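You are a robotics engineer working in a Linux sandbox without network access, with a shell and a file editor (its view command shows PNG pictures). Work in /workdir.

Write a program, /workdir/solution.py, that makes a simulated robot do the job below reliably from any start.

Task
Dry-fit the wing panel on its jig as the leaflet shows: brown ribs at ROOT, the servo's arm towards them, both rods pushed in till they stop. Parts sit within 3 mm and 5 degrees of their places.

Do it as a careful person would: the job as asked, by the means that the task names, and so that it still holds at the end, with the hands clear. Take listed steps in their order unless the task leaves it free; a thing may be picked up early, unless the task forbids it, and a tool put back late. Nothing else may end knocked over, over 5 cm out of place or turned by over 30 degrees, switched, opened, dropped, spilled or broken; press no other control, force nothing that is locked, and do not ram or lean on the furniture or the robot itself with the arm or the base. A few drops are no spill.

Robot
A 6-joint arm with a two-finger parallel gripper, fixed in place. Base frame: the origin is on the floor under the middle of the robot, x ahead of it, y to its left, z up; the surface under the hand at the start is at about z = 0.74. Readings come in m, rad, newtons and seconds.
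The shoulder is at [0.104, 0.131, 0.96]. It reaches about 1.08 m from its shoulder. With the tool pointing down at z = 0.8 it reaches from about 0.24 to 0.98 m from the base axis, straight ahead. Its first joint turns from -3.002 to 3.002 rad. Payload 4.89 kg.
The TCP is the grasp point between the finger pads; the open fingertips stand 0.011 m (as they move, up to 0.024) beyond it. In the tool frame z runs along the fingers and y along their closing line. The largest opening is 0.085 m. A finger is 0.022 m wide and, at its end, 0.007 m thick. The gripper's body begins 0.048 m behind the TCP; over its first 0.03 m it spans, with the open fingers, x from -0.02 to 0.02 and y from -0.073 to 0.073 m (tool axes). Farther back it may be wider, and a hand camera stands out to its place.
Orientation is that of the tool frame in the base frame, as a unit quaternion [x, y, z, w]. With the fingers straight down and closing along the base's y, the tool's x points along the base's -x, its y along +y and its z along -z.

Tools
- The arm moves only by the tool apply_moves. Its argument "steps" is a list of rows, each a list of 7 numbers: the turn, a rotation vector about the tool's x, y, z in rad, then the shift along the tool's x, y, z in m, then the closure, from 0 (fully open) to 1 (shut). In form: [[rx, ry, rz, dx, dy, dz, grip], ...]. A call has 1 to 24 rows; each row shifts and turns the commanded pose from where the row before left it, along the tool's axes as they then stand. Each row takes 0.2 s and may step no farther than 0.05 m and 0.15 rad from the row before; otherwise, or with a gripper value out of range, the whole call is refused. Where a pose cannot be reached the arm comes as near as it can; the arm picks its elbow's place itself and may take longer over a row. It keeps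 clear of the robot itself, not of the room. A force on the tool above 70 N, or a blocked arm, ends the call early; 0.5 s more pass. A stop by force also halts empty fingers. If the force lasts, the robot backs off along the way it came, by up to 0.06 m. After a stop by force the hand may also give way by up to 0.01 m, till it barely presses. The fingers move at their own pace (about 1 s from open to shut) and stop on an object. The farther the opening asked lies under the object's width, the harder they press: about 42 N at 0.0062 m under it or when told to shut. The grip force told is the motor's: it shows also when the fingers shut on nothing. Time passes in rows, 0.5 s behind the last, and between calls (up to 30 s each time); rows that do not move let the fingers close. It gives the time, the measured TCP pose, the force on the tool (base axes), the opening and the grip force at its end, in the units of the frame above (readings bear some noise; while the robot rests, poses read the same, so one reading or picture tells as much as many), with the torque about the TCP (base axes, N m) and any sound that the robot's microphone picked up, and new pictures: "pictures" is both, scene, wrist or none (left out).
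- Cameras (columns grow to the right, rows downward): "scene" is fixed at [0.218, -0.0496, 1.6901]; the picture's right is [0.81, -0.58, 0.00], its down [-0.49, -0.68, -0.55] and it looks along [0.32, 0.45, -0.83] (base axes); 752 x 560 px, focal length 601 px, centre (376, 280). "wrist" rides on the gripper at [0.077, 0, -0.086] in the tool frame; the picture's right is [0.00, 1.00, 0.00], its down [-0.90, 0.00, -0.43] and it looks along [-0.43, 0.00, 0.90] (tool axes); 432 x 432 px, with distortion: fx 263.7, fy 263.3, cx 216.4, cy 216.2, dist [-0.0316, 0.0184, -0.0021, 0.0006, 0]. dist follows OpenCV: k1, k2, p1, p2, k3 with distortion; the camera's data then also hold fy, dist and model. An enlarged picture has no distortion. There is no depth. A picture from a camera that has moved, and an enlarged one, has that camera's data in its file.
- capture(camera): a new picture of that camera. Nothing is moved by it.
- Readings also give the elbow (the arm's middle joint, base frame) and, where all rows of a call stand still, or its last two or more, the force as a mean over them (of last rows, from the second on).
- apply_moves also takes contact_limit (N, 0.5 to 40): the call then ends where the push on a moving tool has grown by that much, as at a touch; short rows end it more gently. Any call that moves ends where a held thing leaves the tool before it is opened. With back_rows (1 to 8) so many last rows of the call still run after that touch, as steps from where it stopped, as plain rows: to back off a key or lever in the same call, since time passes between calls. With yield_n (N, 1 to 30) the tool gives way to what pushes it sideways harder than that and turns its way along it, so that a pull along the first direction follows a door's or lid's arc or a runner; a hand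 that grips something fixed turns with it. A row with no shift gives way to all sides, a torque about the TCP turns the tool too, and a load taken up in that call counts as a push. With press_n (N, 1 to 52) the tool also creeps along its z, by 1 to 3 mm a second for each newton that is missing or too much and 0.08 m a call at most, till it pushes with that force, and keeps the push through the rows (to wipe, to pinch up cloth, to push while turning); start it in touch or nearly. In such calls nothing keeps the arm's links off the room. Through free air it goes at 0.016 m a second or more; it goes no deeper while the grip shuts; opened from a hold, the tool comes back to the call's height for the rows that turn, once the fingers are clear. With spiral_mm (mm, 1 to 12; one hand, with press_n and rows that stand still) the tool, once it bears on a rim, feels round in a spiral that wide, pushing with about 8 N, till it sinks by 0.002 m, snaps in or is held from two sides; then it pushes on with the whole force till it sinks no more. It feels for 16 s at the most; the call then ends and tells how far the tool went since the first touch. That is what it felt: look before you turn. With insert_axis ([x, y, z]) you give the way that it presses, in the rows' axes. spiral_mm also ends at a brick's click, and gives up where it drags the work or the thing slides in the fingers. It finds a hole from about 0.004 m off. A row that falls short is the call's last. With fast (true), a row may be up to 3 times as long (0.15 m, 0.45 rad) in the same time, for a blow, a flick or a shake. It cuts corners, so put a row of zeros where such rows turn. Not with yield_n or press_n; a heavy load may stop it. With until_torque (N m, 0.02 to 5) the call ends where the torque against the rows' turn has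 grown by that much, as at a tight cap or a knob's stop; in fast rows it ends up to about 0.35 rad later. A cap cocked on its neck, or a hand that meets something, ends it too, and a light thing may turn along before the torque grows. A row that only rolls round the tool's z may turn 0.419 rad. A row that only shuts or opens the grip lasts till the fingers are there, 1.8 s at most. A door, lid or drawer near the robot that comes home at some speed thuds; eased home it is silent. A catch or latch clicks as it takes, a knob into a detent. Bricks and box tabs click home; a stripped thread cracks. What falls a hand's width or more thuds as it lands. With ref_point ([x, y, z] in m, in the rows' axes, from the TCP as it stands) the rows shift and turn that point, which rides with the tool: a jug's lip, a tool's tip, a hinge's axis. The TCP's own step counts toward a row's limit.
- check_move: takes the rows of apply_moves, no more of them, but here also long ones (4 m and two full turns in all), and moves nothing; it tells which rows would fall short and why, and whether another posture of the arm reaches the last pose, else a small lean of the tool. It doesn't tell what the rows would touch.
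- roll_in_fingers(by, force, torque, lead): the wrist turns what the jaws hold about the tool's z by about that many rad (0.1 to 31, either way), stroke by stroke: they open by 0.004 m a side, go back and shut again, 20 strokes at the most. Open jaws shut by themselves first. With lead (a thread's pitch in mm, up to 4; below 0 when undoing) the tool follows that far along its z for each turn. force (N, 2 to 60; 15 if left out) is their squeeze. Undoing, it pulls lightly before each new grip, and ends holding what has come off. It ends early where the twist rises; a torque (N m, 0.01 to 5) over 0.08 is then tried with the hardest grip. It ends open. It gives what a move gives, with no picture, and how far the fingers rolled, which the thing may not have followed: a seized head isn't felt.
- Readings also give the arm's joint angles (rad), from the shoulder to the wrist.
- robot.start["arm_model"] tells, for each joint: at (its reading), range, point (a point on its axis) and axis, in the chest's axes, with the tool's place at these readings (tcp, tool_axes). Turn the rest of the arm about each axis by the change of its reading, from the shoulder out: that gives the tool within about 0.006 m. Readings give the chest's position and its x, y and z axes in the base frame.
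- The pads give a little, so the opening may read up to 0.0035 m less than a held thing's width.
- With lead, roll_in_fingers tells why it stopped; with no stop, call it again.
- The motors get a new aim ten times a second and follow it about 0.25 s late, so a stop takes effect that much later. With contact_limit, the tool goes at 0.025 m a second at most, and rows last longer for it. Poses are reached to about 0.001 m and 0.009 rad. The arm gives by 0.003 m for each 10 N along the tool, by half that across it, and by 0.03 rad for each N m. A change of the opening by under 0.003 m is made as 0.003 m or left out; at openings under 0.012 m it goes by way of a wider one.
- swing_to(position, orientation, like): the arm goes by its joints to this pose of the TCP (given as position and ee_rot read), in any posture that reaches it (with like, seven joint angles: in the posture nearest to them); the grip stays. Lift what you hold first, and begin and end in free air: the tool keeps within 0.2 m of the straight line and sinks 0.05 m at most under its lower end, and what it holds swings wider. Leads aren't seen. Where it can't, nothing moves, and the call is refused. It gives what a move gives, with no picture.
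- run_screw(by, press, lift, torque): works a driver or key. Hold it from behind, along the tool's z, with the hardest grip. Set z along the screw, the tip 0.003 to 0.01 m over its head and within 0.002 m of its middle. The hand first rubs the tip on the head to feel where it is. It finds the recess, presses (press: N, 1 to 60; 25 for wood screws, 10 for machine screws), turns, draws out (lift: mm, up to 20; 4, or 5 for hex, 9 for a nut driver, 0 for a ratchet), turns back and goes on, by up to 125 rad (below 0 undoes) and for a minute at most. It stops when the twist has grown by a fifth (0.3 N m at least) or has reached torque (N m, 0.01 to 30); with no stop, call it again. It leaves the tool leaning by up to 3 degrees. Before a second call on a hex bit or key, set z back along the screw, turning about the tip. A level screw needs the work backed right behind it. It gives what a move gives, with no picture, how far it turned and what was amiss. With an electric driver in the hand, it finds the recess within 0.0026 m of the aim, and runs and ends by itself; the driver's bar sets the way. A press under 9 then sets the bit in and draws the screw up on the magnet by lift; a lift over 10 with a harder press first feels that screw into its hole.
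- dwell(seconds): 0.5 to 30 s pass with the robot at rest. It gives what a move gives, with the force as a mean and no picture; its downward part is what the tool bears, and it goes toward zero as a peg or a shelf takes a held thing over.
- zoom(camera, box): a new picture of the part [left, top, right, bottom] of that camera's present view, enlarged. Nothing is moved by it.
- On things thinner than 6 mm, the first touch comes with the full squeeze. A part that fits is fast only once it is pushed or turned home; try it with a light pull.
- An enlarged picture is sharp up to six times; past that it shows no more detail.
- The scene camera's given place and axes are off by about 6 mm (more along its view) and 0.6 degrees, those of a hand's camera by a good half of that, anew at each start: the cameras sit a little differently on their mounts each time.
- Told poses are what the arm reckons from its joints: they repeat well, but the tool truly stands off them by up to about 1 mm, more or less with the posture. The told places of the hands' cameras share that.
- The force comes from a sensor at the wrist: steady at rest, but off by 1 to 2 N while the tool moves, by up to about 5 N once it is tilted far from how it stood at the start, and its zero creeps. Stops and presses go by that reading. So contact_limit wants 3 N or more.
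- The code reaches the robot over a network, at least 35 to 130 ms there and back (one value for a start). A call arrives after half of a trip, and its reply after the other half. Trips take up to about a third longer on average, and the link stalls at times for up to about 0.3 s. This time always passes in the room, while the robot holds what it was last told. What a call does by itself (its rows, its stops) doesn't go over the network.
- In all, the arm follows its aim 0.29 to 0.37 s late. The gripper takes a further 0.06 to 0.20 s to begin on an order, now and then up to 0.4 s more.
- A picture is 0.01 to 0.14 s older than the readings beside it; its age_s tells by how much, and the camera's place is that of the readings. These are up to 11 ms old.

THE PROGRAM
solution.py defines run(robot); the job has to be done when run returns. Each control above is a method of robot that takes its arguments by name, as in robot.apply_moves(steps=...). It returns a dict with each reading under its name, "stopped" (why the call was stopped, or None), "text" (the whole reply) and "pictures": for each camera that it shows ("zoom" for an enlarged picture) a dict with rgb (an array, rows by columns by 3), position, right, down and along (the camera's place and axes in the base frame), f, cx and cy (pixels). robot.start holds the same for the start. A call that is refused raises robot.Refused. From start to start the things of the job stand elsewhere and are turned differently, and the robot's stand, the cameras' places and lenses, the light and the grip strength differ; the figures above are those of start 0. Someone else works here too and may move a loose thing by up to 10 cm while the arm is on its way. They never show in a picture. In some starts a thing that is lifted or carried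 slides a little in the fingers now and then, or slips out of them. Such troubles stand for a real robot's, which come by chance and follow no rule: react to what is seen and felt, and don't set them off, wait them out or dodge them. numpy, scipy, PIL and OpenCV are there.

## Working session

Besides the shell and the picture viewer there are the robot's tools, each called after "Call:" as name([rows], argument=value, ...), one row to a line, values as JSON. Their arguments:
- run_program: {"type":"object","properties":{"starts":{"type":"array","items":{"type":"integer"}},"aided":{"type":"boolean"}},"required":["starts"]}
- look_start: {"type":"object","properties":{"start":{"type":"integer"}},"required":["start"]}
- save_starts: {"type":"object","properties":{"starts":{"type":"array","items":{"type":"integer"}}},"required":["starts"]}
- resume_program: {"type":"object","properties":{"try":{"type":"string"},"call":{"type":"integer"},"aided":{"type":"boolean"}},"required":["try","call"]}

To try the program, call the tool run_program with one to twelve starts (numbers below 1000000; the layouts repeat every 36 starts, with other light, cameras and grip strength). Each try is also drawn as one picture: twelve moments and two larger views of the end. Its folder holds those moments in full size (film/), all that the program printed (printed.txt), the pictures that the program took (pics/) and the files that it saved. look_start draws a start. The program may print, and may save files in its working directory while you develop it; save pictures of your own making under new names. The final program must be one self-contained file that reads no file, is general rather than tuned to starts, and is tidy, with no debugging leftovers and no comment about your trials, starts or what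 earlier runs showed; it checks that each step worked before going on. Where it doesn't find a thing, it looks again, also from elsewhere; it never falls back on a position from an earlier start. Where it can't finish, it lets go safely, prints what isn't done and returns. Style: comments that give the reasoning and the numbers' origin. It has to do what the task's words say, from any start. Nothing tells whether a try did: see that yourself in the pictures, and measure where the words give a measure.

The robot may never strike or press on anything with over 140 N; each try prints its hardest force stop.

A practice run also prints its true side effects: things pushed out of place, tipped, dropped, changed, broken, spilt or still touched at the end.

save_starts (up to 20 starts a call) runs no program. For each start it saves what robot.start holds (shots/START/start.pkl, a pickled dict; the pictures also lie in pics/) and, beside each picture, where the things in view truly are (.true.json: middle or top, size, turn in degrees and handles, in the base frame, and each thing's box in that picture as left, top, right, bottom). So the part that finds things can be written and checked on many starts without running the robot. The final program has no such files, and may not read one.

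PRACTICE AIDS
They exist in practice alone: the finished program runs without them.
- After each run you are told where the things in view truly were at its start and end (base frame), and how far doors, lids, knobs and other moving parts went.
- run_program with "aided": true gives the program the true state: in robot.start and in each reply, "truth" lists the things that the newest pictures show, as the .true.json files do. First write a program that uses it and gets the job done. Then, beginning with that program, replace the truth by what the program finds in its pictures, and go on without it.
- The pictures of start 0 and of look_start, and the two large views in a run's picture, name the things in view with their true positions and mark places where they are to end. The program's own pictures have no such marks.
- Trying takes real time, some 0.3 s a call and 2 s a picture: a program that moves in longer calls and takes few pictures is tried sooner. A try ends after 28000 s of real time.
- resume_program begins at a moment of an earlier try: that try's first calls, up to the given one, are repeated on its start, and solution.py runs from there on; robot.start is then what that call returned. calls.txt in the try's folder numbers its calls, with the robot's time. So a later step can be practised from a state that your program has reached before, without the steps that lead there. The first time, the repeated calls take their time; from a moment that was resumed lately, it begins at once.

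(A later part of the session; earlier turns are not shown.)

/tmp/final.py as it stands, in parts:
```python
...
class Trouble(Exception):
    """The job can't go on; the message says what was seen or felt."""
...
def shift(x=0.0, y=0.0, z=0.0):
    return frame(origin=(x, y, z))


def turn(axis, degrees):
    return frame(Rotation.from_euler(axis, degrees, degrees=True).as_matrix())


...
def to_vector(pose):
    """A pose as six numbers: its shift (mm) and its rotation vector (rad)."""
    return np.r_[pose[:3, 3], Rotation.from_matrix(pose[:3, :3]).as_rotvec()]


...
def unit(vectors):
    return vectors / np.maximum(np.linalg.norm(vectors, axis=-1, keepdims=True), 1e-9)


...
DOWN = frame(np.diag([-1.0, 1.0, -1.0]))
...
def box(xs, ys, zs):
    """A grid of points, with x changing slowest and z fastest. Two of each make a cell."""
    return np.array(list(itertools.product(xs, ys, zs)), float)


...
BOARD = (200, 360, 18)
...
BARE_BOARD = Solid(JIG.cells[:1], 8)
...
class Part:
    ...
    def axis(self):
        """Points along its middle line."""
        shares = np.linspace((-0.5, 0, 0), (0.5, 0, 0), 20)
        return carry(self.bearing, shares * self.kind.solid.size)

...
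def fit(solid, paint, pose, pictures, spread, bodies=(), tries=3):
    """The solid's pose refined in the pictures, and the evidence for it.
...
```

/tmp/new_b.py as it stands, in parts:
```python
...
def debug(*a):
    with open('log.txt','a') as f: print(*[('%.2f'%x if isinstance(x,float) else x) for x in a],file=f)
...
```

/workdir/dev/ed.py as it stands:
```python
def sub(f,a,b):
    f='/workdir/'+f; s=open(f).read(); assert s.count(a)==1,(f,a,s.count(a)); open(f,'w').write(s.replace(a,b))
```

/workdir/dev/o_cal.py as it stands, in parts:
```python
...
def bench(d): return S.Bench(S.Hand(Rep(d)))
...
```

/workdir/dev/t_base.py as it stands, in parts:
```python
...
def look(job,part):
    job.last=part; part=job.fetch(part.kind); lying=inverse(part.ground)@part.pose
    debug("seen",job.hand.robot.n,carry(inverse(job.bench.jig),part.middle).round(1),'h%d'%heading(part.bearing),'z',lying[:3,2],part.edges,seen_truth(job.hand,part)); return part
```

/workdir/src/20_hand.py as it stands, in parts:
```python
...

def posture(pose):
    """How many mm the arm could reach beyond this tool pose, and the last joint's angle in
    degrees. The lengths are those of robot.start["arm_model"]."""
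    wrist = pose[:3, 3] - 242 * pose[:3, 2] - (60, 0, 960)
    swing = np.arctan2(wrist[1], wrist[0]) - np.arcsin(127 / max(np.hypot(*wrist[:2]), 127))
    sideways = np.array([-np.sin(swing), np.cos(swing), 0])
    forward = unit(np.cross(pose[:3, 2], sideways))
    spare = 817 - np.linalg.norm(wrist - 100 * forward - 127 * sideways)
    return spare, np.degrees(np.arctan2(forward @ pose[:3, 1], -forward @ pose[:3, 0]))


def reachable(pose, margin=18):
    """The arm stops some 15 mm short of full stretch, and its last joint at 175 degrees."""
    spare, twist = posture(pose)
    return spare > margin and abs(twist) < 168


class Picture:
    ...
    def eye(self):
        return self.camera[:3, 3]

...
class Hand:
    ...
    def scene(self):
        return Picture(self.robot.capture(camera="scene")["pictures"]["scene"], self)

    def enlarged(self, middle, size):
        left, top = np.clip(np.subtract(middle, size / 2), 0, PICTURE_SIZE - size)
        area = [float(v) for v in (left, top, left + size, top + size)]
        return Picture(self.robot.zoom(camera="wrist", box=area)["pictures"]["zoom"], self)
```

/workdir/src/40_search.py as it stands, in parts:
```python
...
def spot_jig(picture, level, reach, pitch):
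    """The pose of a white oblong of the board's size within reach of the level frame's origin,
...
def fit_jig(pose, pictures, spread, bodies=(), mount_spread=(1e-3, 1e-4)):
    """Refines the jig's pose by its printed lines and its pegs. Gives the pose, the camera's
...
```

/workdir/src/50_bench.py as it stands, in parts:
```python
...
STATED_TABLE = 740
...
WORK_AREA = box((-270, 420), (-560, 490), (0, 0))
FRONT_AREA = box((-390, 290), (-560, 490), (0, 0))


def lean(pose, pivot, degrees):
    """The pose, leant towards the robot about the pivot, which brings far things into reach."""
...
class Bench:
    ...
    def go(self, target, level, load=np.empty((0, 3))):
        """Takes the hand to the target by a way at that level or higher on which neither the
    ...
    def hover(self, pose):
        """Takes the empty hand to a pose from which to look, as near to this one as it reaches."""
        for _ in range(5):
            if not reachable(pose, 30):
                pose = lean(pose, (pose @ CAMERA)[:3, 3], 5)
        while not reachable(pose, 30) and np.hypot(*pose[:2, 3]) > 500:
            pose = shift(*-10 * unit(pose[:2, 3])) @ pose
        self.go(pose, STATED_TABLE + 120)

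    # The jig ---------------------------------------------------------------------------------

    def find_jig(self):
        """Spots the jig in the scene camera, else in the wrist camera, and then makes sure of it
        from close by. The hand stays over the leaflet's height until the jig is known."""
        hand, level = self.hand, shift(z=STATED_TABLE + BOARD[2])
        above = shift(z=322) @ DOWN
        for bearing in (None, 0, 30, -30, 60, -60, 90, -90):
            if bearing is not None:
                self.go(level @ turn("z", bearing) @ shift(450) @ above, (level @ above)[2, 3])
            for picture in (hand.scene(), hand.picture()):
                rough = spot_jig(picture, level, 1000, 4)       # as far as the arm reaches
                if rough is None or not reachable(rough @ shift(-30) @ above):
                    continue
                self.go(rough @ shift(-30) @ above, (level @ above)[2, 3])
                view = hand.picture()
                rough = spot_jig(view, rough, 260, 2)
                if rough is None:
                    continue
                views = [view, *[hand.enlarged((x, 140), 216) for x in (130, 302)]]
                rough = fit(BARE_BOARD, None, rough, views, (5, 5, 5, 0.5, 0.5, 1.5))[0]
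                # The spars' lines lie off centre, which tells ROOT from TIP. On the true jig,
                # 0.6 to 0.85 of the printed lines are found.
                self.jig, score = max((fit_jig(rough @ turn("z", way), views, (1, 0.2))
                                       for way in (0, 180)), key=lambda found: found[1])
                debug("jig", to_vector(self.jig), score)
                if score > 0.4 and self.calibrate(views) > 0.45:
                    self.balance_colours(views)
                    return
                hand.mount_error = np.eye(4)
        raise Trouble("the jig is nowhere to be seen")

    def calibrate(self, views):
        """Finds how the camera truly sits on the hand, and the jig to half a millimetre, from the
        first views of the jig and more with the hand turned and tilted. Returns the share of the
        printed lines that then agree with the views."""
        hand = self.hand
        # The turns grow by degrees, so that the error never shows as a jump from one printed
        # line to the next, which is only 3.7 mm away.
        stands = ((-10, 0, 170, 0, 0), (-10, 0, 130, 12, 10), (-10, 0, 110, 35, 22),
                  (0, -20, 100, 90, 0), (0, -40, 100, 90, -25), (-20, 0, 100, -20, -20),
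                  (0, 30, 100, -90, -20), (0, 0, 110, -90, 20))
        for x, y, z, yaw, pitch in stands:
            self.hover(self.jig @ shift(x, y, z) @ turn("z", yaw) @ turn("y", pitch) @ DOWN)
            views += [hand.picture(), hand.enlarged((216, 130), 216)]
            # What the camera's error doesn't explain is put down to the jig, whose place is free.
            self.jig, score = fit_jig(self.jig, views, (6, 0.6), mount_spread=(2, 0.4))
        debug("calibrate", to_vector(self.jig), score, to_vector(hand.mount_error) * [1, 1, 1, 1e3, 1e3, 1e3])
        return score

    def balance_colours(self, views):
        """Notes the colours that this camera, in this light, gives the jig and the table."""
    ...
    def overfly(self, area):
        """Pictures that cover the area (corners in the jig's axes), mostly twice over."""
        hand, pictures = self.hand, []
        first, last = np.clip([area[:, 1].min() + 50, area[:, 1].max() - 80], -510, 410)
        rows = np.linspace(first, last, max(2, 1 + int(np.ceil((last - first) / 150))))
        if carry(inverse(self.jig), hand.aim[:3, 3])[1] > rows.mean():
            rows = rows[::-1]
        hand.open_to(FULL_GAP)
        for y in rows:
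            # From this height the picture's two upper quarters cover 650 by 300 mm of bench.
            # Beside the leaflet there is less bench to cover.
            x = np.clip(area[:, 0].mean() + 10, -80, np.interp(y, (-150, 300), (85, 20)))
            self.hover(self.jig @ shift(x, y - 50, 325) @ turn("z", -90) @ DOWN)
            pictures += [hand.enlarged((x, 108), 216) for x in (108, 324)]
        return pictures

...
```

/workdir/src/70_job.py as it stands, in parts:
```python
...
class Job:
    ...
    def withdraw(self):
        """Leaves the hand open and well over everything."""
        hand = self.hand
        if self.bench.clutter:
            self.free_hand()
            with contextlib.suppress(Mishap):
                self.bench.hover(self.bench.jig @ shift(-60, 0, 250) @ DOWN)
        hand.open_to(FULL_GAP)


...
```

```bash
cd /workdir; cp -r src /tmp/src_066; cat dev/ed.py; python3 - <<'EOF'
import sys; sys.path.insert(0,'dev')
from ed import sub
sub('src/20_hand.py','''def posture(pose):
    """How many mm the arm could reach beyond this tool pose, and the last joint's angle in
    degrees. The lengths are those of robot.start["arm_model"]."""
    wrist = pose[:3, 3] - 242 * pose[:3, 2] - (60, 0, 960)
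''','''def wrist_at(pose):
    """Where the wrist stands for this tool pose, from the shoulder's height on the first joint's
    axis. The arm's lengths, here and below, are those of robot.start["arm_model"]."""
    return pose[:3, 3] - 242 * pose[:3, 2] - (60, 0, 960)


def posture(pose):
    """How many mm the arm could reach beyond this tool pose, and the last joint's angle in
    degrees."""
    wrist = wrist_at(pose)
''')
sub('src/20_hand.py','''def reachable(pose, margin=18):
    """The arm stops some 15 mm short of full stretch, and its last joint at 175 degrees."""
    spare, twist = posture(pose)
    return spare > margin and abs(twist) < 168
''','''def cramped(pose):
    """Whether the elbow would meet the robot's body, as it does where the arm is turned aside and
    folds up. The limits are those that check_move gives, with 20 mm added."""
    x, y, z = wrist_at(pose)
    nearest = np.interp(np.degrees(np.arctan2(y, x)), (-80, -70, 40, 50, 90, 135, 150),
                        (440, 0, 0, 400, 400, 520, 900))
    return np.hypot(x, y) < nearest - np.interp(z, (140, 300), (100, 0))


def reachable(pose, margin=18):
    """The arm stops some 15 mm short of full stretch, and its last joint at 175 degrees."""
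    spare, twist = posture(pose)
    return spare > margin and abs(twist) < 168 and not cramped(pose)
''')
sub('src/50_bench.py','''        """Takes the empty hand to a pose from which to look, as near to this one as it reaches."""
''','''        """Takes the empty hand to a pose from which to look, as near to this one as it reaches."""
        while cramped(pose):
            pose = shift(*10 * unit(pose[:2, 3])) @ pose
''')
old=open('src/50_bench.py').read()
a=old.index('    def find_jig(self):'); b=old.index('    def calibrate(self, views):')
new='''    def find_jig(self):
        """Spots the jig in the scene camera, else in the wrist camera, else from elsewhere. The
        hand stays over the leaflet's height until the jig is known."""
        hand, level = self.hand, shift(z=STATED_TABLE + BOARD[2])
        # Short steps keep the hand's straight ways well away from the robot's body.
        for bearing in (None, 0, 30, 60, 90, 45, 0, -30, -60):
            if bearing is not None:
                with contextlib.suppress(Mishap):
                    self.hover(level @ turn("z", bearing) @ shift(520) @ OVERLOOK)
            for picture in (hand.scene(), hand.picture()):
                rough = spot_jig(picture, level, 1000, 4)       # as far as the arm reaches
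                with contextlib.suppress(Mishap):
                    if rough is not None and self.confirm_jig(rough):
                        return
                hand.mount_error = np.eye(4)
        raise Trouble("the jig is nowhere to be seen")

    def confirm_jig(self, rough):
        """Looks closely at what may be the jig: from afar, even the white arm may pass for it.
        Returns whether it is, and then has measured it."""
        hand, pose = self.hand, rough @ shift(-30) @ OVERLOOK
        if not reachable(pose):
            return False
        self.go(pose, pose[2, 3])
        view = hand.picture()
        rough = spot_jig(view, rough, 260, 2)
        if rough is None:
            return False
        views = [view, *[hand.enlarged((x, 140), 216) for x in (130, 302)]]
        rough = fit(BARE_BOARD, None, rough, views, (5, 5, 5, 0.5, 0.5, 1.5))[0]
        # The spars' lines lie off centre, which tells ROOT from TIP. On the true jig, 0.6 to 0.85
        # of the printed lines are found.
        self.jig, score = max((fit_jig(rough @ turn("z", way), views, (1, 0.2))
                               for way in (0, 180)), key=lambda found: found[1])
        debug("jig", to_vector(self.jig), score)
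        if score < 0.4 or self.calibrate(views) < 0.45:
            return False
        self.balance_colours(views)
        return True

'''
open('src/50_bench.py','w').write(old[:a]+new+old[b:])
sub('src/50_bench.py','''FRONT_AREA = box((-390, 290), (-560, 490), (0, 0))
''','''FRONT_AREA = box((-390, 290), (-560, 490), (0, 0))
# From here, over the jig's board, the camera sees all of it and the fingers clear the leaflet.
OVERLOOK = shift(z=322) @ DOWN
''')
EOF
grep -n "def spot_jig" -A48 src/*.py
```

```text
def sub(f,a,b):
    f='/workdir/'+f; s=open(f).read(); assert s.count(a)==1,(f,a,s.count(a)); open(f,'w').write(s.replace(a,b))
src/40_search.py:63:def spot_jig(picture, level, reach, pitch):
src/40_search.py-64-    """The pose of a white oblong of the board's size within reach of the level frame's origin,
src/40_search.py-65-    with its x pointing away from the robot. Or None."""
src/40_search.py-66-    plan = Plan([picture], level, box((-reach, reach), (-reach, reach), (0, 0)), pitch)
src/40_search.py-67-    palest = plan.rgb.min(2)
src/40_search.py-68-    white = np.clip(palest / (np.percentile(palest, 99) + 1) / 0.3 - 1.3, 0, 1).astype(np.float32)
src/40_search.py-69-    # The score is how much whiter the oblong is than what lies round it, from 0 to 1.
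src/40_search.py-70-    score, pose = plan.bars(white, BOARD[1], BOARD[0], 1)[0]
src/40_search.py-71-    outward = 90 if pose[:2, 1] @ pose[:2, 3] > 0 else -90
src/40_search.py-72-    return pose @ turn("z", outward) if score > 0.45 else None
src/40_search.py-73-
src/40_search.py-74-
src/40_search.py-75-def fit_jig(pose, pictures, spread, bodies=(), mount_spread=(1e-3, 1e-4)):
src/40_search.py-76-    """Refines the jig's pose by its printed lines and its pegs. Gives the pose, the camera's
src/40_search.py-77-    mounting error and the share of the lines found. Both spreads are (mm, degrees)."""
src/40_search.py-78-    sigmas = np.repeat([spread[0], np.radians(spread[1]),
src/40_search.py-79-                        mount_spread[0], np.radians(mount_spread[1])], 3)
src/40_search.py-80-    hand = pictures[0].owner
src/40_search.py-81-    mount = hand.mount_error
src/40_search.py-82-
src/40_search.py-83-    def project(marks, change):
src/40_search.py-84-        return marks.picture.project(carry(pose @ from_vector(change[:6]), marks.points),
src/40_search.py-85-                                     marks.picture.told @ mount @ from_vector(change[6:]))
src/40_search.py-86-
src/40_search.py-87-    change, evidence = np.zeros(12), Evidence()
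src/40_search.py-88-    for reach, tries in ((np.clip(4 * spread[0], 3, 12), 6), (3, 0)):
src/40_search.py-89-        marks = [line_marks(p, pose @ from_vector(change[:6]), bodies, reach) for p in pictures]
src/40_search.py-90-        marks = [m for m in marks if m]
src/40_search.py-91-        if marks:
src/40_search.py-92-            change, evidence = solve(marks, project, sigmas, change, tries)
src/40_search.py-93-            hand.mount_error = mount @ from_vector(change[6:])
src/40_search.py-94-    return pose @ from_vector(change[:6]), evidence.share
src/40_search.py-95-
src/40_search.py-96-
src/40_search.py-97-def colour_share(kind, pose, pictures, bodies=()):
src/40_search.py-98-    """How much of the part shows in its own colours, judged by the patch that does worst."""
src/40_search.py-99-    shares, seen_tints = [], []
src/40_search.py-100-    for points, colours in kind.patches(pose):
src/40_search.py-101-        tints = [p.tints(points)[seen] for p in pictures if (seen := p.sees(points, bodies)).any()]
src/40_search.py-102-        if tints:
src/40_search.py-103-            # The lamp's glare can bleach a patch in one view, so the best view counts for half.
src/40_search.py-104-            views = [likeness(view, colours).mean() for view in tints
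src/40_search.py-105-                     if 3 * len(view) > max(map(len, tints))]
src/40_search.py-106-            shares.append((likeness(np.concatenate(tints), colours).mean() + max(views)) / 2)
src/40_search.py-107-            seen_tints += tints
src/40_search.py-108-    if not shares:
src/40_search.py-109-        return 0.0
src/40_search.py-110-    if kind.name.endswith("rib"):
src/40_search.py-111-        # In shade a pale rib is as dark as a brown one, but it stays yellower: this mix of the
```

```bash
cd /workdir; python3 - <<'EOF'
import sys; sys.path.insert(0,'dev')
from ed import sub
sub('src/50_bench.py','''                with contextlib.suppress(Mishap):
                    self.hover(level @ turn("z", bearing) @ shift(520) @ OVERLOOK)
''','''                pose = level @ turn("z", bearing) @ shift(520) @ OVERLOOK
                with contextlib.suppress(Mishap):
                    self.go(pose, pose[2, 3])
''')
sub('src/50_bench.py','''            self.hover(self.jig @ shift(x, y - 50, 325) @ turn("z", -90) @ DOWN)
''','''            with contextlib.suppress(Mishap):                   # the next rows see most of it too
                self.hover(self.jig @ shift(x, y - 50, 325) @ turn("z", -90) @ DOWN)
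''')
EOF
sed -n 80,100p dev/dbg.py; sed -n 255,346p src/70_job.py
```

```text
def debug_end(job):
    h=job.hand; h.picture(); T=h.robot.truth
    if not T: return
    T=T['things'] if isinstance(T,dict) else T
    for t in T:
        if 'centre' in t: debug('END',t['name'],carry(inverse(job.bench.jig),np.array(t['centre'])*1000).round(1),t.get('yaw'),'tilt',t.get('tilt'))
        tips = ground @ shift(0, edge - gap / 2, top)
        start = min([tips @ turn("z", way) @ DOWN @ shift(z=-fingertip(gap)) for way in (0, 180)],
                    key=lambda pose: abs(posture(pose)[1]))
        ahead = ground[:3, 1]
        rolled = Part(part.kind, shift(*12 * ahead) @ part.pose)
        debug("roll", edge, top)
        if not (bench.on_bare_table(part) and bench.on_bare_table(rolled, but=part) and all(
                reachable(pose) and crowding(bench, part, pose, gap) < 3
                for pose in (start, shift(*20 * ahead - (0, 0, top - 2)) @ start))):
            return False
        hand.open_to(gap)
        self.press_along(start, (top + 2) * ahead, then=4 * ahead)
        part.pose = shift(*-6 * ahead) @ rolled.pose
        return True

    def drag(self, part):
        """Presses the shut fingertips on the part's top and draws it to where the fingers can get
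        round it or, failing that, as far as it will slide. Pads grip it better than the bench."""
        hand, bench, clutter = self.hand, self.bench, self.bench.clutter
        # Raised a little, its points are clear of what it rests on.
        points = carry(part.pose, part.kind.solid.points) + (0, 0, 1.5)
        plumb = [grip for grip in grips_on(part)
                 if (part.squared @ grip.approach)[:3, 2] @ part.bearing[:3, 2] < -0.999]
        presses = list(filter(reachable, presses_on(part, hand.gripper(0))))

        def slides(way):
            passed = np.vstack([points + share * way for share in np.linspace(0.1, 1, 10)])
            return (clutter.inset(passed).min() > -60 and not clutter.hits(passed)
                    and clutter.rack_inroad(passed) < clutter.rack_inroad(points) + 2
                    and all(solid.clearance(carry(inverse(pose), passed), 1) > 0
                            for solid, pose in [(JIG, bench.jig), *bench.bodies(passed, but=part)]))

        def cost(way):
            poses = [(shift(*way) @ part.squared @ grip.tool, grip) for grip in plumb[::2]]
            costs = [grip.cost + crowding(bench, part, pose, grip.width + 12)
                     + wariness(part, pose, grip.width + 12)
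                     for pose, grip in poses if not pinches(bench, part, pose, grip)]
            return min([*np.add(costs, np.linalg.norm(way) / 20), 100 - np.linalg.norm(way)])

        # It is hemmed in along the jig's axes, or along its own.
        bearings = np.add.outer([heading(bench.jig), heading(part.bearing)], (0, 90, 180, 270))
        ways = [carry(turn("z", degrees), (length, 0, 0))
                for length in (10, 22, 45, 90) for degrees in bearings.flat]
        for way, press in itertools.product(sorted(filter(slides, ways), key=cost), presses):
            if all(np.isfinite(crowding(bench, part, shift(*share * way) @ press, 0))
                   for share in (0, 0.5, 1)):
                debug("drag", way, cost(way))
                hand.open_to(0)
                part.pose = shift(*self.press_along(press, way)) @ part.pose
                return
        part.snags += 2
        raise Mishap(f"there is no room for the fingers round the {part.kind.name}")

    def lay_aside(self, part, in_the_way):
        """Lays aside one of the other loose parts that are in the way. Returns whether it did, or
        found that one of them is gone."""
        bench = self.bench
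        for other in bench.parts:
            if other is not part and other.place is None and other.snags < 4 and in_the_way(other):
                if not bench.confirm(other):
                    bench.parts.remove(other)
                    return True
                if choose_grip(bench, other):
                    debug("aside", other.kind.name)
                    self.lay_ready(other)
                    return True
        return False

    def make_room(self, part):
        """Lays aside a part within a finger's room (14 mm) of this one, or else drags this one."""
        def too_near(other):
            points = carry(inverse(other.pose) @ part.pose, part.kind.solid.points)
            return other.kind.solid.clearance(points, 14) < 14

        if not self.lay_aside(part, too_near):
            self.drag(part)

    def lay_ready(self, part):
        """Takes one step towards having the part upright, with room for the fingers."""
        kind = part.kind
        thin, small = kind.solid.size[1] < 5, kind.solid.size[0] < 70
        flat = thin and abs(part.pose[2, 1]) > 0.98
        if not (flat or small or part.upright) and self.roll_over(part):
            return

        def pitched(held):
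            """The lies that the hand can give it by leaning along the pads, most upright first."""
            lies = [frame((turn("y", degrees) @ DOWN @ held)[:3, :3])
                    for degrees in range(-60, 61, 6)]
            return sorted(lies, key=lambda lie: -lie[2, 2])

        def surcharge(grip):
```

```bash
cd /workdir; python3 - <<'EOF'
import sys; sys.path.insert(0,'dev')
from ed import sub
sub('src/50_bench.py','''            with contextlib.suppress(Mishap):                   # the next rows see most of it too
                self.hover(self.jig @ shift(x, y - 50, 325) @ turn("z", -90) @ DOWN)
''','''            self.hover(self.jig @ shift(x, y - 50, 325) @ turn("z", -90) @ DOWN)
''')
sub('src/50_bench.py','''        """Takes the empty hand to a pose from which to look, as near to this one as it reaches."""
''','''        """Takes the empty hand as near as it gets to a pose from which to look. Pictures carry
        their own poses, so they serve wherever that is."""
''')
sub('src/50_bench.py','''        self.go(pose, STATED_TABLE + 120)
''','''        with contextlib.suppress(Mishap):
            self.go(pose, STATED_TABLE + 120)
''')
sub('src/70_job.py','''            with contextlib.suppress(Mishap):
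                self.bench.hover(self.bench.jig @ shift(-60, 0, 250) @ DOWN)
''','''            self.bench.hover(self.bench.jig @ shift(-60, 0, 250) @ DOWN)
''')
sub('dev/dbg.py','''    h=job.hand; h.picture(); T=h.robot.truth
    if not T: return
''','''    h=job.hand; h.picture(); T=h.robot.truth
    if not T or job.bench.jig is None: return
''')
EOF
dev/build.sh dev/dbg.py; grep -n "def run" solution.py; tail -5 solution.py
```

```text
2426:def run(robot):
    h=job.hand; h.picture(); T=h.robot.truth
    if not T or job.bench.jig is None: return
    T=T['things'] if isinstance(T,dict) else T
    for t in T:
        if 'centre' in t: debug('END',t['name'],carry(inverse(job.bench.jig),np.array(t['centre'])*1000).round(1),t.get('yaw'),'tilt',t.get('tilt'))
```

Call:
run_program(starts=[94,130,166], aided=true)

```text
start 94: the program ran to its end; ended at 2251 s after 1574 calls; force stops 0; side effects: none; picture: runs/067_start94/film.png
truly, at the start (base frame, m): tip plate middle [0.069, 0.806, 0.766], turned -45.0 degrees; pale rib middle [-0.034, 0.909, 0.762], turned -45.0 degrees; pale rib middle [-0.013, 0.888, 0.762], turned -45.0 degrees; pale rib middle [0.028, 0.847, 0.762], turned -45.0 degrees; pale rib middle [0.048, 0.827, 0.762], turned -45.0 degrees; pale rib middle [0.11, 0.765, 0.762], turned -45.0 degrees; root rib middle [0.007, 0.868, 0.762], turned -45.0 degrees; root rib middle [0.089, 0.786, 0.762], turned -45.0 degrees; slotted spar middle [0.48, 0.493, 0.759], turned 45.0 degrees; slotted spar middle [0.514, 0.467, 0.759], turned 45.0 degrees; leading edge strip middle [0.536, 0.445, 0.76], turned 45.0 degrees; trailing edge strip middle [0.558, 0.424, 0.758], turned 45.0 degrees; top spar middle [0.535, 0.241, 0.743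], turned -135.0 degrees; top spar middle [0.624, 0.359, 0.743], turned 45.0 degrees; wing joiner rod middle [0.454, 0.631, 0.764], turned -45.0 degrees; locating rod middle [0.478, 0.655, 0.763], turned -45.0 degrees
truly, at the end (base frame, m): tip plate middle [0.171, 0.714, 0.776], turned -45.0 degrees; pale rib middle [0.202, 0.683, 0.772], turned -45.0 degrees; pale rib middle [0.233, 0.651, 0.772], turned -45.0 degrees; pale rib middle [0.264, 0.62, 0.772], turned -45.0 degrees; pale rib middle [0.295, 0.589, 0.772], turned -45.0 degrees; pale rib middle [0.326, 0.558, 0.772], turned -45.0 degrees; root rib middle [0.357, 0.527, 0.772], turned -45.0 degrees; root rib middle [0.389, 0.496, 0.772], turned -45.0 degrees; slotted spar middle [0.257, 0.582, 0.765], turned 135.0 degrees; slotted spar middle [0.299, 0.624, 0.765], turned 135.0 degrees; leading edge strip middle [0.225, 0.55, 0.766], turned -45.0 degrees; trailing edge strip middle [0.335, 0.659, 0.764], turned -45.0 degrees; top spar middle [0.261, 0.578, 0.782], turned -45.0 degrees; top spar middle [0.624, 0.359, 0.743], turned 45.0 degrees; wing joiner rod middle [0.454, 0.631, 0.764], turned -45.0 degrees; locating rod middle [0.478, 0.655, 0.763], turned -45.0 degrees
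Trying again: the slotted spar is not between the fingers.
Trying again: there is no room for the fingers round the top spar.
Stopped: the top spar could not be fitted. Not fitted: top spar, black rod, steel rod.

start 130: the program ran to its end; ended at 1279 s after 799 calls; force stops 0; side effects: none; picture: runs/067_start130/film.png
truly, at the start (base frame, m): tip plate middle [0.069, 0.806, 0.766], turned -45.0 degrees; pale rib middle [-0.034, 0.909, 0.762], turned -45.0 degrees; pale rib middle [-0.013, 0.888, 0.762], turned -45.0 degrees; pale rib middle [0.028, 0.847, 0.762], turned -45.0 degrees; pale rib middle [0.048, 0.827, 0.762], turned -45.0 degrees; pale rib middle [0.11, 0.765, 0.762], turned -45.0 degrees; root rib middle [0.007, 0.868, 0.762], turned -45.0 degrees; root rib middle [0.089, 0.786, 0.762], turned -45.0 degrees; slotted spar middle [0.48, 0.493, 0.759], turned 45.0 degrees; slotted spar middle [0.514, 0.467, 0.759], turned 45.0 degrees; leading edge strip middle [0.536, 0.445, 0.76], turned 45.0 degrees; trailing edge strip middle [0.558, 0.424, 0.758], turned 45.0 degrees; top spar middle [0.535, 0.241, 0.743], turned -135.0 degrees; top spar middle [0.624, 0.359, 0.743], turned 45.0 degrees; wing joiner rod middle [0.454, 0.631, 0.764], turned -45.0 degrees; locating rod middle [0.478, 0.655, 0.763], turned -45.0 degrees
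truly, at the end (base frame, m): tip plate middle [0.171, 0.714, 0.776], turned -45.0 degrees; pale rib middle [0.202, 0.683, 0.772], turned -45.0 degrees; pale rib middle [0.233, 0.652, 0.772], turned -45.0 degrees; pale rib middle [0.264, 0.621, 0.772], turned -45.0 degrees; pale rib middle [0.295, 0.59, 0.772], turned -45.0 degrees; pale rib middle [0.326, 0.559, 0.772], turned -45.0 degrees; root rib middle [0.357, 0.527, 0.772], turned -45.0 degrees; root rib middle [0.388, 0.496, 0.772], turned -45.0 degrees; slotted spar middle [0.256, 0.582, 0.765], turned 135.0 degrees; slotted spar middle [0.299, 0.625, 0.765], turned 135.0 degrees; leading edge strip middle [0.225, 0.55, 0.766], turned -45.0 degrees; trailing edge strip middle [0.334, 0.66, 0.764], turned -45.0 degrees; top spar middle [0.302, 0.621, 0.777], turned -45.0 degrees; top spar middle [0.26, 0.579, 0.782], turned -45.0 degrees; wing joiner rod middle [0.36, 0.498, 0.77], turned 135.0 degrees; locating rod middle [0.405, 0.543, 0.767], turned 135.0 degrees
Trying again: the top spar is not between the fingers.
The wing panel is dry-fitted.

start 166: the program ran to its end; ended at 1205 s after 758 calls; force stops 0; side effects: none; picture: runs/067_start166/film.png
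truly, at the start (base frame, m): tip plate middle [0.069, 0.806, 0.766], turned -45.0 degrees; pale rib middle [-0.034, 0.909, 0.762], turned -45.0 degrees; pale rib middle [-0.013, 0.888, 0.762], turned -45.0 degrees; pale rib middle [0.028, 0.847, 0.762], turned -45.0 degrees; pale rib middle [0.048, 0.827, 0.762], turned -45.0 degrees; pale rib middle [0.11, 0.765, 0.762], turned -45.0 degrees; root rib middle [0.007, 0.868, 0.762], turned -45.0 degrees; root rib middle [0.089, 0.786, 0.762], turned -45.0 degrees; slotted spar middle [0.48, 0.493, 0.759], turned 45.0 degrees; slotted spar middle [0.514, 0.467, 0.759], turned 45.0 degrees; leading edge strip middle [0.536, 0.445, 0.76], turned 45.0 degrees; trailing edge strip middle [0.558, 0.424, 0.758], turned 45.0 degrees; top spar middle [0.535, 0.241, 0.743], turned -135.0 degrees; top spar middle [0.624, 0.359, 0.743], turned 45.0 degrees; wing joiner rod middle [0.454, 0.631, 0.764], turned -45.0 degrees; locating rod middle [0.478, 0.655, 0.763], turned -45.0 degrees
truly, at the end (base frame, m): tip plate middle [0.17, 0.714, 0.776], turned -45.0 degrees; pale rib middle [0.202, 0.683, 0.772], turned -45.0 degrees; pale rib middle [0.233, 0.652, 0.772], turned -45.0 degrees; pale rib middle [0.264, 0.621, 0.772], turned -45.0 degrees; pale rib middle [0.295, 0.59, 0.772], turned -45.0 degrees; pale rib middle [0.326, 0.559, 0.772], turned -45.0 degrees; root rib middle [0.357, 0.527, 0.772], turned -45.0 degrees; root rib middle [0.388, 0.496, 0.772], turned -45.0 degrees; slotted spar middle [0.256, 0.582, 0.765], turned 135.0 degrees; slotted spar middle [0.299, 0.625, 0.765], turned 135.0 degrees; leading edge strip middle [0.225, 0.55, 0.766], turned -45.0 degrees; trailing edge strip middle [0.334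, 0.66, 0.764], turned -45.0 degrees; top spar middle [0.26, 0.579, 0.782], turned -45.0 degrees; top spar middle [0.302, 0.621, 0.777], turned -45.0 degrees; wing joiner rod middle [0.36, 0.498, 0.77], turned 135.0 degrees; locating rod middle [0.405, 0.543, 0.767], turned 135.0 degrees
Trying again: there is no room for the fingers round the steel rod.
The wing panel is dry-fitted.
```

```bash
cd /workdir; grep -n "===== top spar" -A60 runs/067_start94/log.txt | tail -75 | cut -c1-200; echo; grep -n "MISHAP\|drag" runs/067_start166/log.txt | head -20
```

```text
640-held [ 0.01  0.14 -0.03  0.04 -0.04 -0.14] 0.65 0.72 0.59 0.45
641-truth 616 top spar [0.43 0.2  0.08] [0.43 0.05 0.1 ] -45.00 1
642-   jig [ 0.17 -0.12  0.15] 0.37 miss [-0.28 -0.2   8.32] [0.81 0.05 1.32]
643-   jig [ 0.01 -0.05  0.22] 0.40 miss [ 0.12  0.31 -0.06] [0.43 0.03 0.82]
644-   jig [0.14 0.01 0.07] 0.38 miss [ 0.36  0.48 -0.02] [0.32 0.01 0.37]
645-   jig [0.08 0.   0.15] 0.42 miss [-0.44 -0.26  0.32] [0.17 0.   0.04]
646-   jig [ 0.13 -0.11  0.16] 0.43 miss [ 0.63  0.09 -0.35] [0.13 0.   0.11]
647-   jig [0.07 0.03 0.13] 0.45 miss [-0.31 -0.45  0.12] [0.15 0.   0.07]
648-   jig [ 0.12 -0.13  0.1 ] 0.32 miss [ 0.04 -0.53  0.65] [0.14 0.01 0.45]
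649-down 0 1.11
650-down 0 1.11
651-match top spar 0.65/0.92/206
652-match top spar 0.66/0.92/212
653-seen 638 [-32.2  -5.6  24.2] h134 tilt 3 0.66 0.9211416 mis 0.6 TRUE top spar [0.5  0.5  0.01] yaw -45.0 tilt 0
654:===== top spar 638
655-match top spar 0.01/0.01/0
656-match top spar 0.01/0.01/0 0.01/0.01/0 0.01/0.01/0 0.01/0.01/0
657-match top spar 0.01/0.01/0
658-refused [377.98  85.61 744.96] 0.01 0.005354533 0.01
659-match top spar 0.54/0.64/113
660-match top spar 0.43/0.01/0
661-match top spar 0.25/0.01/0
662-match top spar 0.18/0.01/0
663-match top spar 0.51/1.00/16
664-match top spar 0.18/0.28/0
665-match top spar 0.01/0.01/0
666-match top spar 0.01/0.01/0
667-match top spar 0.01/0.01/0
668-try [590.8  324.38 743.88] 0.54 0.63730145 0.64
669-match top spar 0.47/0.30/46
670-match top spar 0.41/0.33/40 0.67/0.74/155 0.45/0.17/23 0.41/0.41/49
671-match top spar 0.67/0.74/155 0.67/0.74/154
672-match top spar 0.67/0.74/154
673-novelty 0.8492038
674-match top spar 0.64/0.78/178
675-match top spar 0.57/0.78/151 0.61/0.78/139
676-match top spar 0.64/0.78/177
677-novelty 0.8592873
678-seen 666 [  71.9 -417.   -15.2] h45 tilt 5 0.64 0.7782397 mis 566.9 TRUE top spar [-0.16  0.37  0.01] yaw 45.0 tilt 90
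679-MISHAP there is no room for the fingers round the top spar
680-match top spar 0.62/0.80/175
681-match top spar 0.62/0.80/174 0.63/0.80/177
682-match top spar 0.62/0.80/174
683-seen 673 [  72.2 -417.2  -14.6] h45 tilt 5 0.62 0.79848003 mis 567.0 TRUE top spar [-0.43  0.26 -0.5 ] yaw 45.0 tilt 90
684-MISHAP there is no room for the fingers round the top spar
685-match top spar 0.59/0.91/246
686-match top spar 0.53/0.96/195
687-match top spar 0.18/0.01/0
688-match top spar 0.16/0.01/0
689-match top spar 0.13/0.01/0
690-match top spar 0.61/0.96/230
691-match top spar 0.24/0.01/0
692-match top spar 0.16/0.01/0
693-match top spar 0.57/0.92/223
694-match top spar 0.35/0.49/47
695-match top spar 0.54/0.95/186
696-match top spar 0.16/0.01/0
697-match top spar 0.06/0.01/0
698-match top spar 0.53/0.94/177
699-match top spar 0.11/0.15/0
700-match top spar 0.58/0.86/227
701-match top spar 0.59/0.94/226
702-match top spar 0.29/0.01/0
703-match top spar 0.23/0.01/0
704-match top spar 0.18/0.01/0
705-match top spar 0.58/0.86/226
706-match top spar 0.62/0.96/231
707-match top spar 0.26/0.01/0
708-match top spar 0.11/0.01/0
709-match top spar 0.18/0.24/3
710-match top spar 0.70/0.99/267
711-match top spar 0.54/0.88/198
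712-match top spar 0.37/0.39/40
713-match top spar 0.28/0.02/0
714-match top spar 0.23/0.01/0

716:MISHAP there is no room for the fingers round the steel rod
```

View /workdir/runs/067_start94/plan.png

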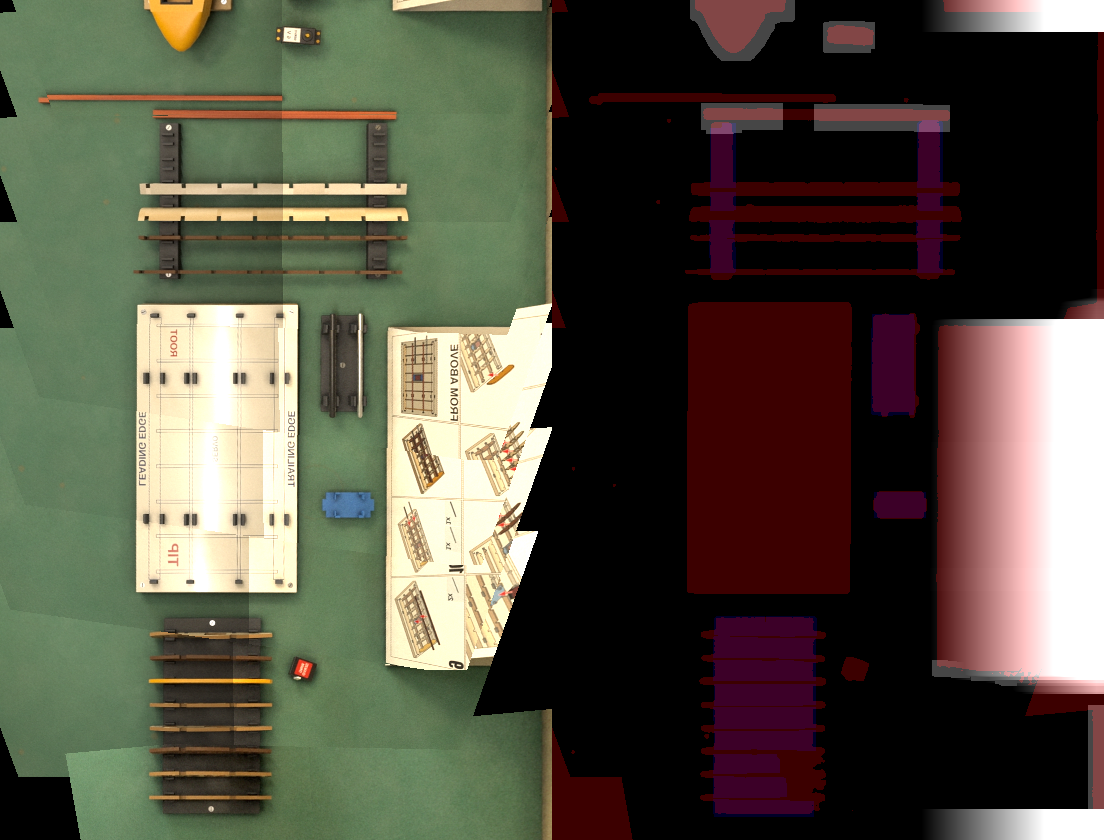

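View /workdir/runs/067_start94/film.png

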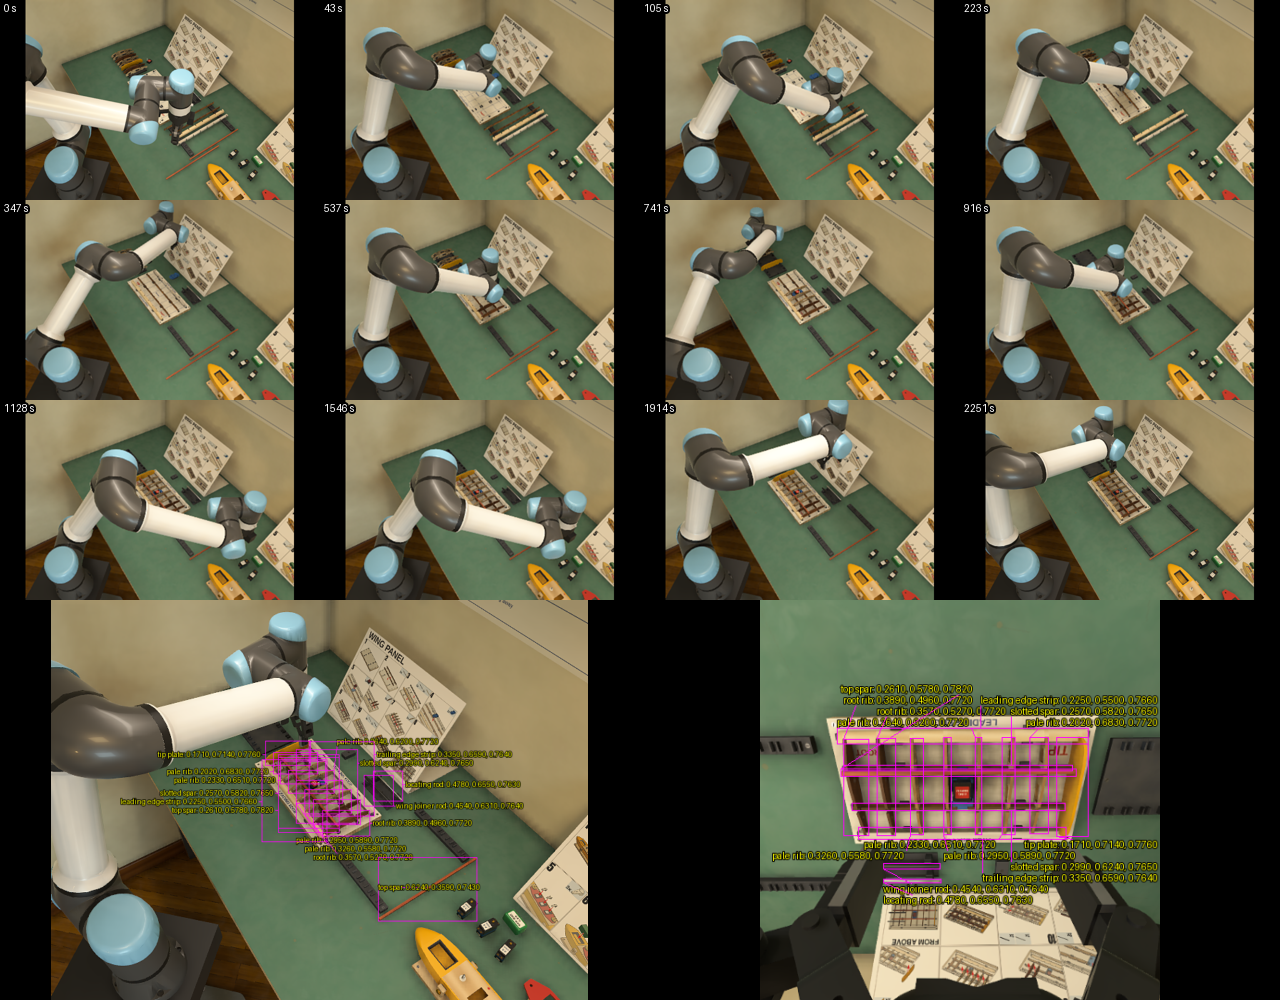

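```bash
cd /workdir; sed -n 1,62p src/40_search.py; sed -n 110,230p src/40_search.py; grep -n "class Part" -A95 src/*.py | cut -d- -f3- | cut -c1-120
```

```text
# ---------------------------------------------------------------------------------------------
# Finding things
# ---------------------------------------------------------------------------------------------

class Plan:
    """A view from above of an area in the xy plane of a level frame, pieced together from
    pictures. Each spot is taken from the camera that stood most nearly over it."""

    def __init__(self, pictures, level, area, pitch):
        self.level, self.low, self.pitch = level, area[0, :2], pitch
        x, y = np.meshgrid(*[np.arange(low, high, pitch) for low, high in area[[0, -1], :2].T])
        self.grid = np.dstack([x, y, np.zeros_like(x)])
        self.points = points = carry(level, self.grid)
        self.rgb, nearest = np.zeros(points.shape, np.float32), np.full(x.shape, np.inf)
        for picture in pictures:
            pixels = picture.project(points)
            away = np.linalg.norm(points - picture.eye, axis=2)
            better = ((pixels > -1) & (pixels < picture.limit + 3)).all(2) & (away < nearest)
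            self.rgb[better], nearest[better] = picture.colours(pixels)[better], away[better]

    def bars(self, image, length, width, count):
        """The best places (score and pose) for a bar that is bright in the image and has
        darker ground on both sides and at both ends."""
        def blur(picture, along, across):
            sides = [2 * int(side / self.pitch / 2) + 1 for side in (along, across)]
            return cv2.blur(picture, sides)

        def beside(picture, distance, axis):
            return np.maximum(*[np.roll(picture, side * round(distance / self.pitch), axis)
                                for side in (-1, 1)])

        rim = min(2 + width / 12, 6)
        found, size = [], np.array(image.shape[::-1])
        # Half a step of the angle moves the bar's ends by a third of its width.
        steps = int(np.clip(180 / np.degrees(4 / 3 * min(width, 12) / length), 60, 180))
        for degrees in np.arange(steps) * 180 / steps:
            warp = cv2.getRotationMatrix2D((0, 0), degrees, 1)
            corners = np.array([(0, 0), size * (1, 0), size * (0, 1), size]) @ warp[:, :2].T
            warp[:, 2] = 20 - corners.min(0)
            turned = cv2.warpAffine(image, warp, (np.ptp(corners, axis=0) + 40).astype(int))
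            core = blur(turned, 4 * rim, max(0.7 * width, width - 8))
            ridge = core - beside(blur(turned, 4 * rim, rim), width / 2 + 1.5 * rim, 0)
            ends = beside(blur(np.maximum(ridge, 0), 2 * rim, 0), length / 2 + 3 * rim, 1)
            score = blur(ridge, length, 0) - 0.3 * ends
            for _ in range(count):
                _, best, _, (column, row) = cv2.minMaxLoc(score)
                spot = cv2.invertAffineTransform(warp) @ (column, row, 1)
                found.append((best, *(self.low + self.pitch * spot), degrees))
                half = (np.array([0.6 * length, width / 2 + 4]) / self.pitch).astype(int)
                cv2.rectangle(score, (column, row) - half, (column, row) + half, -1, cv2.FILLED)
        kept = []
        for score, x, y, degrees in sorted(found, reverse=True):
            pose = self.level @ shift(x, y) @ turn("z", degrees)
            offsets = [(inverse(other) @ pose)[:3, 3] for _, other in kept]
            if all(abs(along) > 0.6 * length or abs(across) > width / 2 + 5 + abs(along) / 10
                   for along, across, _ in offsets):
                kept.append((score, pose))
            if len(kept) == count:
                break
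        return kept


    if kind.name.endswith("rib"):
        # In shade a pale rib is as dark as a brown one, but it stays yellower: this mix of the
        # two hues is about 0 for pale wood and 0.15 for brown wood in any light.
        redness = np.median(np.concatenate(seen_tints) @ (1, 0.55, 0))
        debug("redness", redness, np.median(np.concatenate(seen_tints), 0))
        if (redness > 0.075) != (kind.name == "brown rib"):
            return 0.5 * min(shares)
    return min(shares)


def novelty(part, pictures, known):
    """How much of the part shows in its colours where no known part would account for them.
    A known part's edges may pass for a new part at another height or on another side."""
    if any(other.place is None and other.covers(part) for other in known):
        return 0.0
    near = [other for other in known
            if np.linalg.norm(other.axis[:, None] - part.axis, axis=2).min() < 80]
    fresh = []
    for picture, (points, colours) in itertools.product(pictures, part.kind.patches(part.pose)):
        points = points[picture.sees(points)]
        if len(points):
            tints = picture.tints(points)
            alike = likeness(tints, colours)
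            beyond = points + 100 * unit(points - picture.eye)
            for other in near:
                back = inverse(other.pose)
                behind = other.kind.solid.blocks(carry(back, beyond), carry(back, picture.eye), 1.5)
                alike *= 1 - behind * likeness(tints, other.kind.colours_at(other.pose))
            fresh.extend(alike)
    return sum(fresh) / max(len(fresh), 1)


def best_match(kind, poses, pictures, spread, bodies=(), likely=bool):
    """The part as it shows in the pictures, fitted from whichever of the poses does best. Among
    those that do nearly as well, a likely one goes first."""
    matches = []
    for pose in poses:
        pose, evidence = fit(kind.solid, kind.paint, pose, pictures, spread, bodies)
        colour = colour_share(kind, pose, pictures, bodies)
        part = Part(kind, pose, evidence.share, colour, evidence.crossing)
        # A side with few edges would win by its share alone. In doubt, a part stands upright.
        merit = max(evidence.surplus, 1e-3 * part.edges) * colour * (1.15 if part.upright else 1)
        matches.append((merit, part))
    debug("match", kind.name, *["%.2f/%.2f/%d" % (m.edges, m.colour, e) for e, m in matches])
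    matches.sort(key=lambda match: -match[0])
    top, best = matches[0]
    return next((part for merit, part in matches if merit > 0.55 * top and likely(part)), best)


def centred(part, pictures, bodies):
    """A long part's edges look the same when it is shifted along itself. This gives its pose,
    shifted by up to 50 mm to where its colours begin and end."""
    solid = part.kind.solid
    if solid.size[0] < 100:
        return part.pose
    steps = int(solid.size[0] / 2)
    along = 2 * np.arange(steps + 50) - steps - 49
    axis = carry(part.pose, solid.middle + np.outer(along, (1, 0, 0)))
    votes = np.zeros(len(axis))
    for picture in pictures:
        alike = likeness(picture.tints(axis), part.kind.colours_at(part.pose))
        votes += picture.sees(axis, bodies) * (alike - 0.4)
    shifts = np.arange(-50, 51, 2)
    # The small charge on the shift keeps the pose where the pictures don't tell.
    merits = np.convolve(votes, np.ones(steps), "valid") - 0.08 * np.abs(shifts)
    return part.pose @ shift(shifts[merits.argmax()])


def identify(part, pictures, bodies, anyhow, likely):
    """The best match near the part's pose: on any of its sides, and either way round. With
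    anyhow, it may also lean on something."""
    kind = part.kind
    spread = (2, 1.5, 3, 2, 1.5, 0.5 + 200 / kind.solid.size[0])
    match = best_match(kind, [part.pose], pictures, spread, bodies)
    # White on white, a fitted part shows too little to tell its sides apart anew.
    rounds = 0 if part.let_in and match.sure else 3
    for round_ in range(rounds):
        last = match
        middle = Part(kind, centred(match, pictures, bodies))
        poses = kind.laid(middle.ground, [np.eye(4), *kind.sides, *kind.leanings * anyhow])
        if anyhow:                      # what it rests on isn't known
            poses = [shift(*middle.middle - carry(pose, kind.solid.middle)) @ pose
                     for pose in poses]
        if match.ends < 0.25 and kind.solid.size[0] > 300:      # its notches may be out of step
            poses += [match.pose @ shift(x) for x in (-10, 10)]
        spread = (4, 3, 5, 9, 4, 2) if anyhow and round_ == 0 else (3, 1.5, 3, 4, 2, 1)
        match = best_match(kind, [match.pose, *poses], pictures, spread, bodies, likely)
        if np.abs(match.corners - last.corners).max() < 2 or match.score < 0.05:
            break
    return best_match(kind, [match.pose], pictures, (2, 1, 1, 3, 1, 1), bodies)


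def sightings(kind, upright, pictures, plan, clutter):
    """The kind's matches, upright or else on its sides, where the plan looks most like it."""
    lies = [np.eye(4)] if upright else kind.sides
    if not lies:
        return []
    size, colours = np.abs(lies[0][:2, :3]) @ kind.solid.size, kind.colours_at(lies[0])
    if kind.name == "servo":            # its red label sets it apart from all other dark things
        size, colours = ((18, 18), SERVO_LABEL) if upright else ((28, 16), SERVO_CASE)
    # The leaflet's drawings would pass for parts, and a piece of a rack for a black one.
    allowed = plan.rgb.any(2) & ~clutter.at(clutter.paper, plan.points)
    if kind.name == "black rod" or colours is SERVO_CASE:
        allowed &= ~clutter.at(clutter.racks, plan.points)
    tints = pictures[0].owner.tint(cv2.GaussianBlur(plan.rgb, (0, 0), 0.7))
    image = likeness(tints, colours) * allowed
    bars = plan.bars(image.astype(np.float32), *size, len(kind.places) + 3)
    spots = [shift(z=-7) @ pose for strength, pose in bars if strength > 0.18]
    matches = []
    if kind.rod:                        # it hardly stands out from its cradle, whose edges do
        spots = [spot for spot in spots if not clutter.in_cradle(spot[:3, 3])
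                 or abs(spot[:3, 0] @ clutter.cradle[:3, 1]) > 0.15]
        matches = [best_match(kind, [clutter.cradle @ shift(y=side * CRADLE_PITCH / 2)], pictures,
                              (4, 3, 0.3, 0.1, 0.1, 2)) for side in (-1, 1)]
    spread = (4, 3, 7, 3, 2, 1 + 150 / size[0])
    matches += [best_match(kind, kind.laid(spot, lies), pictures, spread) for spot in spots]
    return [match for match in matches if not clutter.explains(match)]


src/15_kinds.py:144:class Part:
    """A part as last seen, with the shares of its edges, of its colours and of its ends and
    notches that showed."""
    kind: Kind
    pose: np.ndarray
    edges: float = 0.0
    colour: float = 0.0
    ends: float = 0.0
    place: np.ndarray = None        # its place on the jig, once it was seen to sit there
    let_in: bool = False            # whether it was last felt to go home
    snags: int = 0                  # how often in a row it could not be taken
    bumps: list = field(default_factory=list)       # where the fingertips stood each time
    searches: int = 0               # how often another was looked for instead

    @property
    def middle(self):
        return carry(self.pose, self.kind.solid.middle)

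    @property
    def corners(self):
        return carry(self.pose, self.kind.solid.extremes)

    @property
    def vertices(self):
        return carry(self.pose, self.kind.solid.corners)

    @property
    def bearing(self):
        """A frame at its middle, with x along its length and y level. A slope of under 4 mm from
        end to end is only the scatter of a fit."""
        along = self.pose[:3, 0] if abs(self.pose[2, 0]) < 0.7 else self.pose[:3, 1]
        along = unit(along * (1, 1, abs(along[2]) * self.kind.solid.size[0] > 4))
        across = unit(np.cross((0, 0, 1), along))
        return frame(np.transpose([along, across, np.cross(along, across)]), self.middle)

    @property
    def axis(self):
        """Points along its middle line."""
        shares = np.linspace((-0.5, 0, 0), (0.5, 0, 0), 20)
        return carry(self.bearing, shares * self.kind.solid.size)

    @property
    def lie(self):
        """The quarter turn on which it lies."""
        axes = (inverse(self.bearing) @ self.pose)[:3, :3]
        return max(QUARTER_TURNS, key=lambda quarter: (quarter[:3, :3] * axes).sum())

    @property
    def upright(self):
        return self.pose[2, 2] > 0.9

    @property
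    def squared(self):
        """Its pose without tilts of under 12 degrees, which the fingers' pads take out anyway."""
        pose = self.bearing @ self.lie @ shift(*-self.kind.solid.middle)
        return pose if pose[:3, 2] @ self.pose[:3, 2] > np.cos(np.radians(12)) else self.pose

    @property
    def ground(self):
        """Its bearing, lowered to its underside."""
        return self.bearing @ shift(z=carry(inverse(self.bearing), self.vertices)[:, 2].min())

    @property
    def score(self):
        return self.edges * self.colour

    @property
    def sure(self):
        """True parts show 0.3 to 0.8 of their edges (the black servo 0.22 or more) and 0.7 to 1 of
        their colours."""
        return self.edges > 0.18 and self.colour > 0.5

    def covers(self, other):
        """Whether the other's middle line runs through this part's spot, at about its height."""
        heights = [part.corners[:, 2] for part in (self, other)]
        outline = cv2.convexHull(self.corners[:, :2].astype(np.float32))
        inside = [cv2.pointPolygonTest(outline, point[:2], True) > -2 for point in other.axis]
        return min(map(max, heights)) - max(map(min, heights)) > -6 and np.mean(inside) > 0.4
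```

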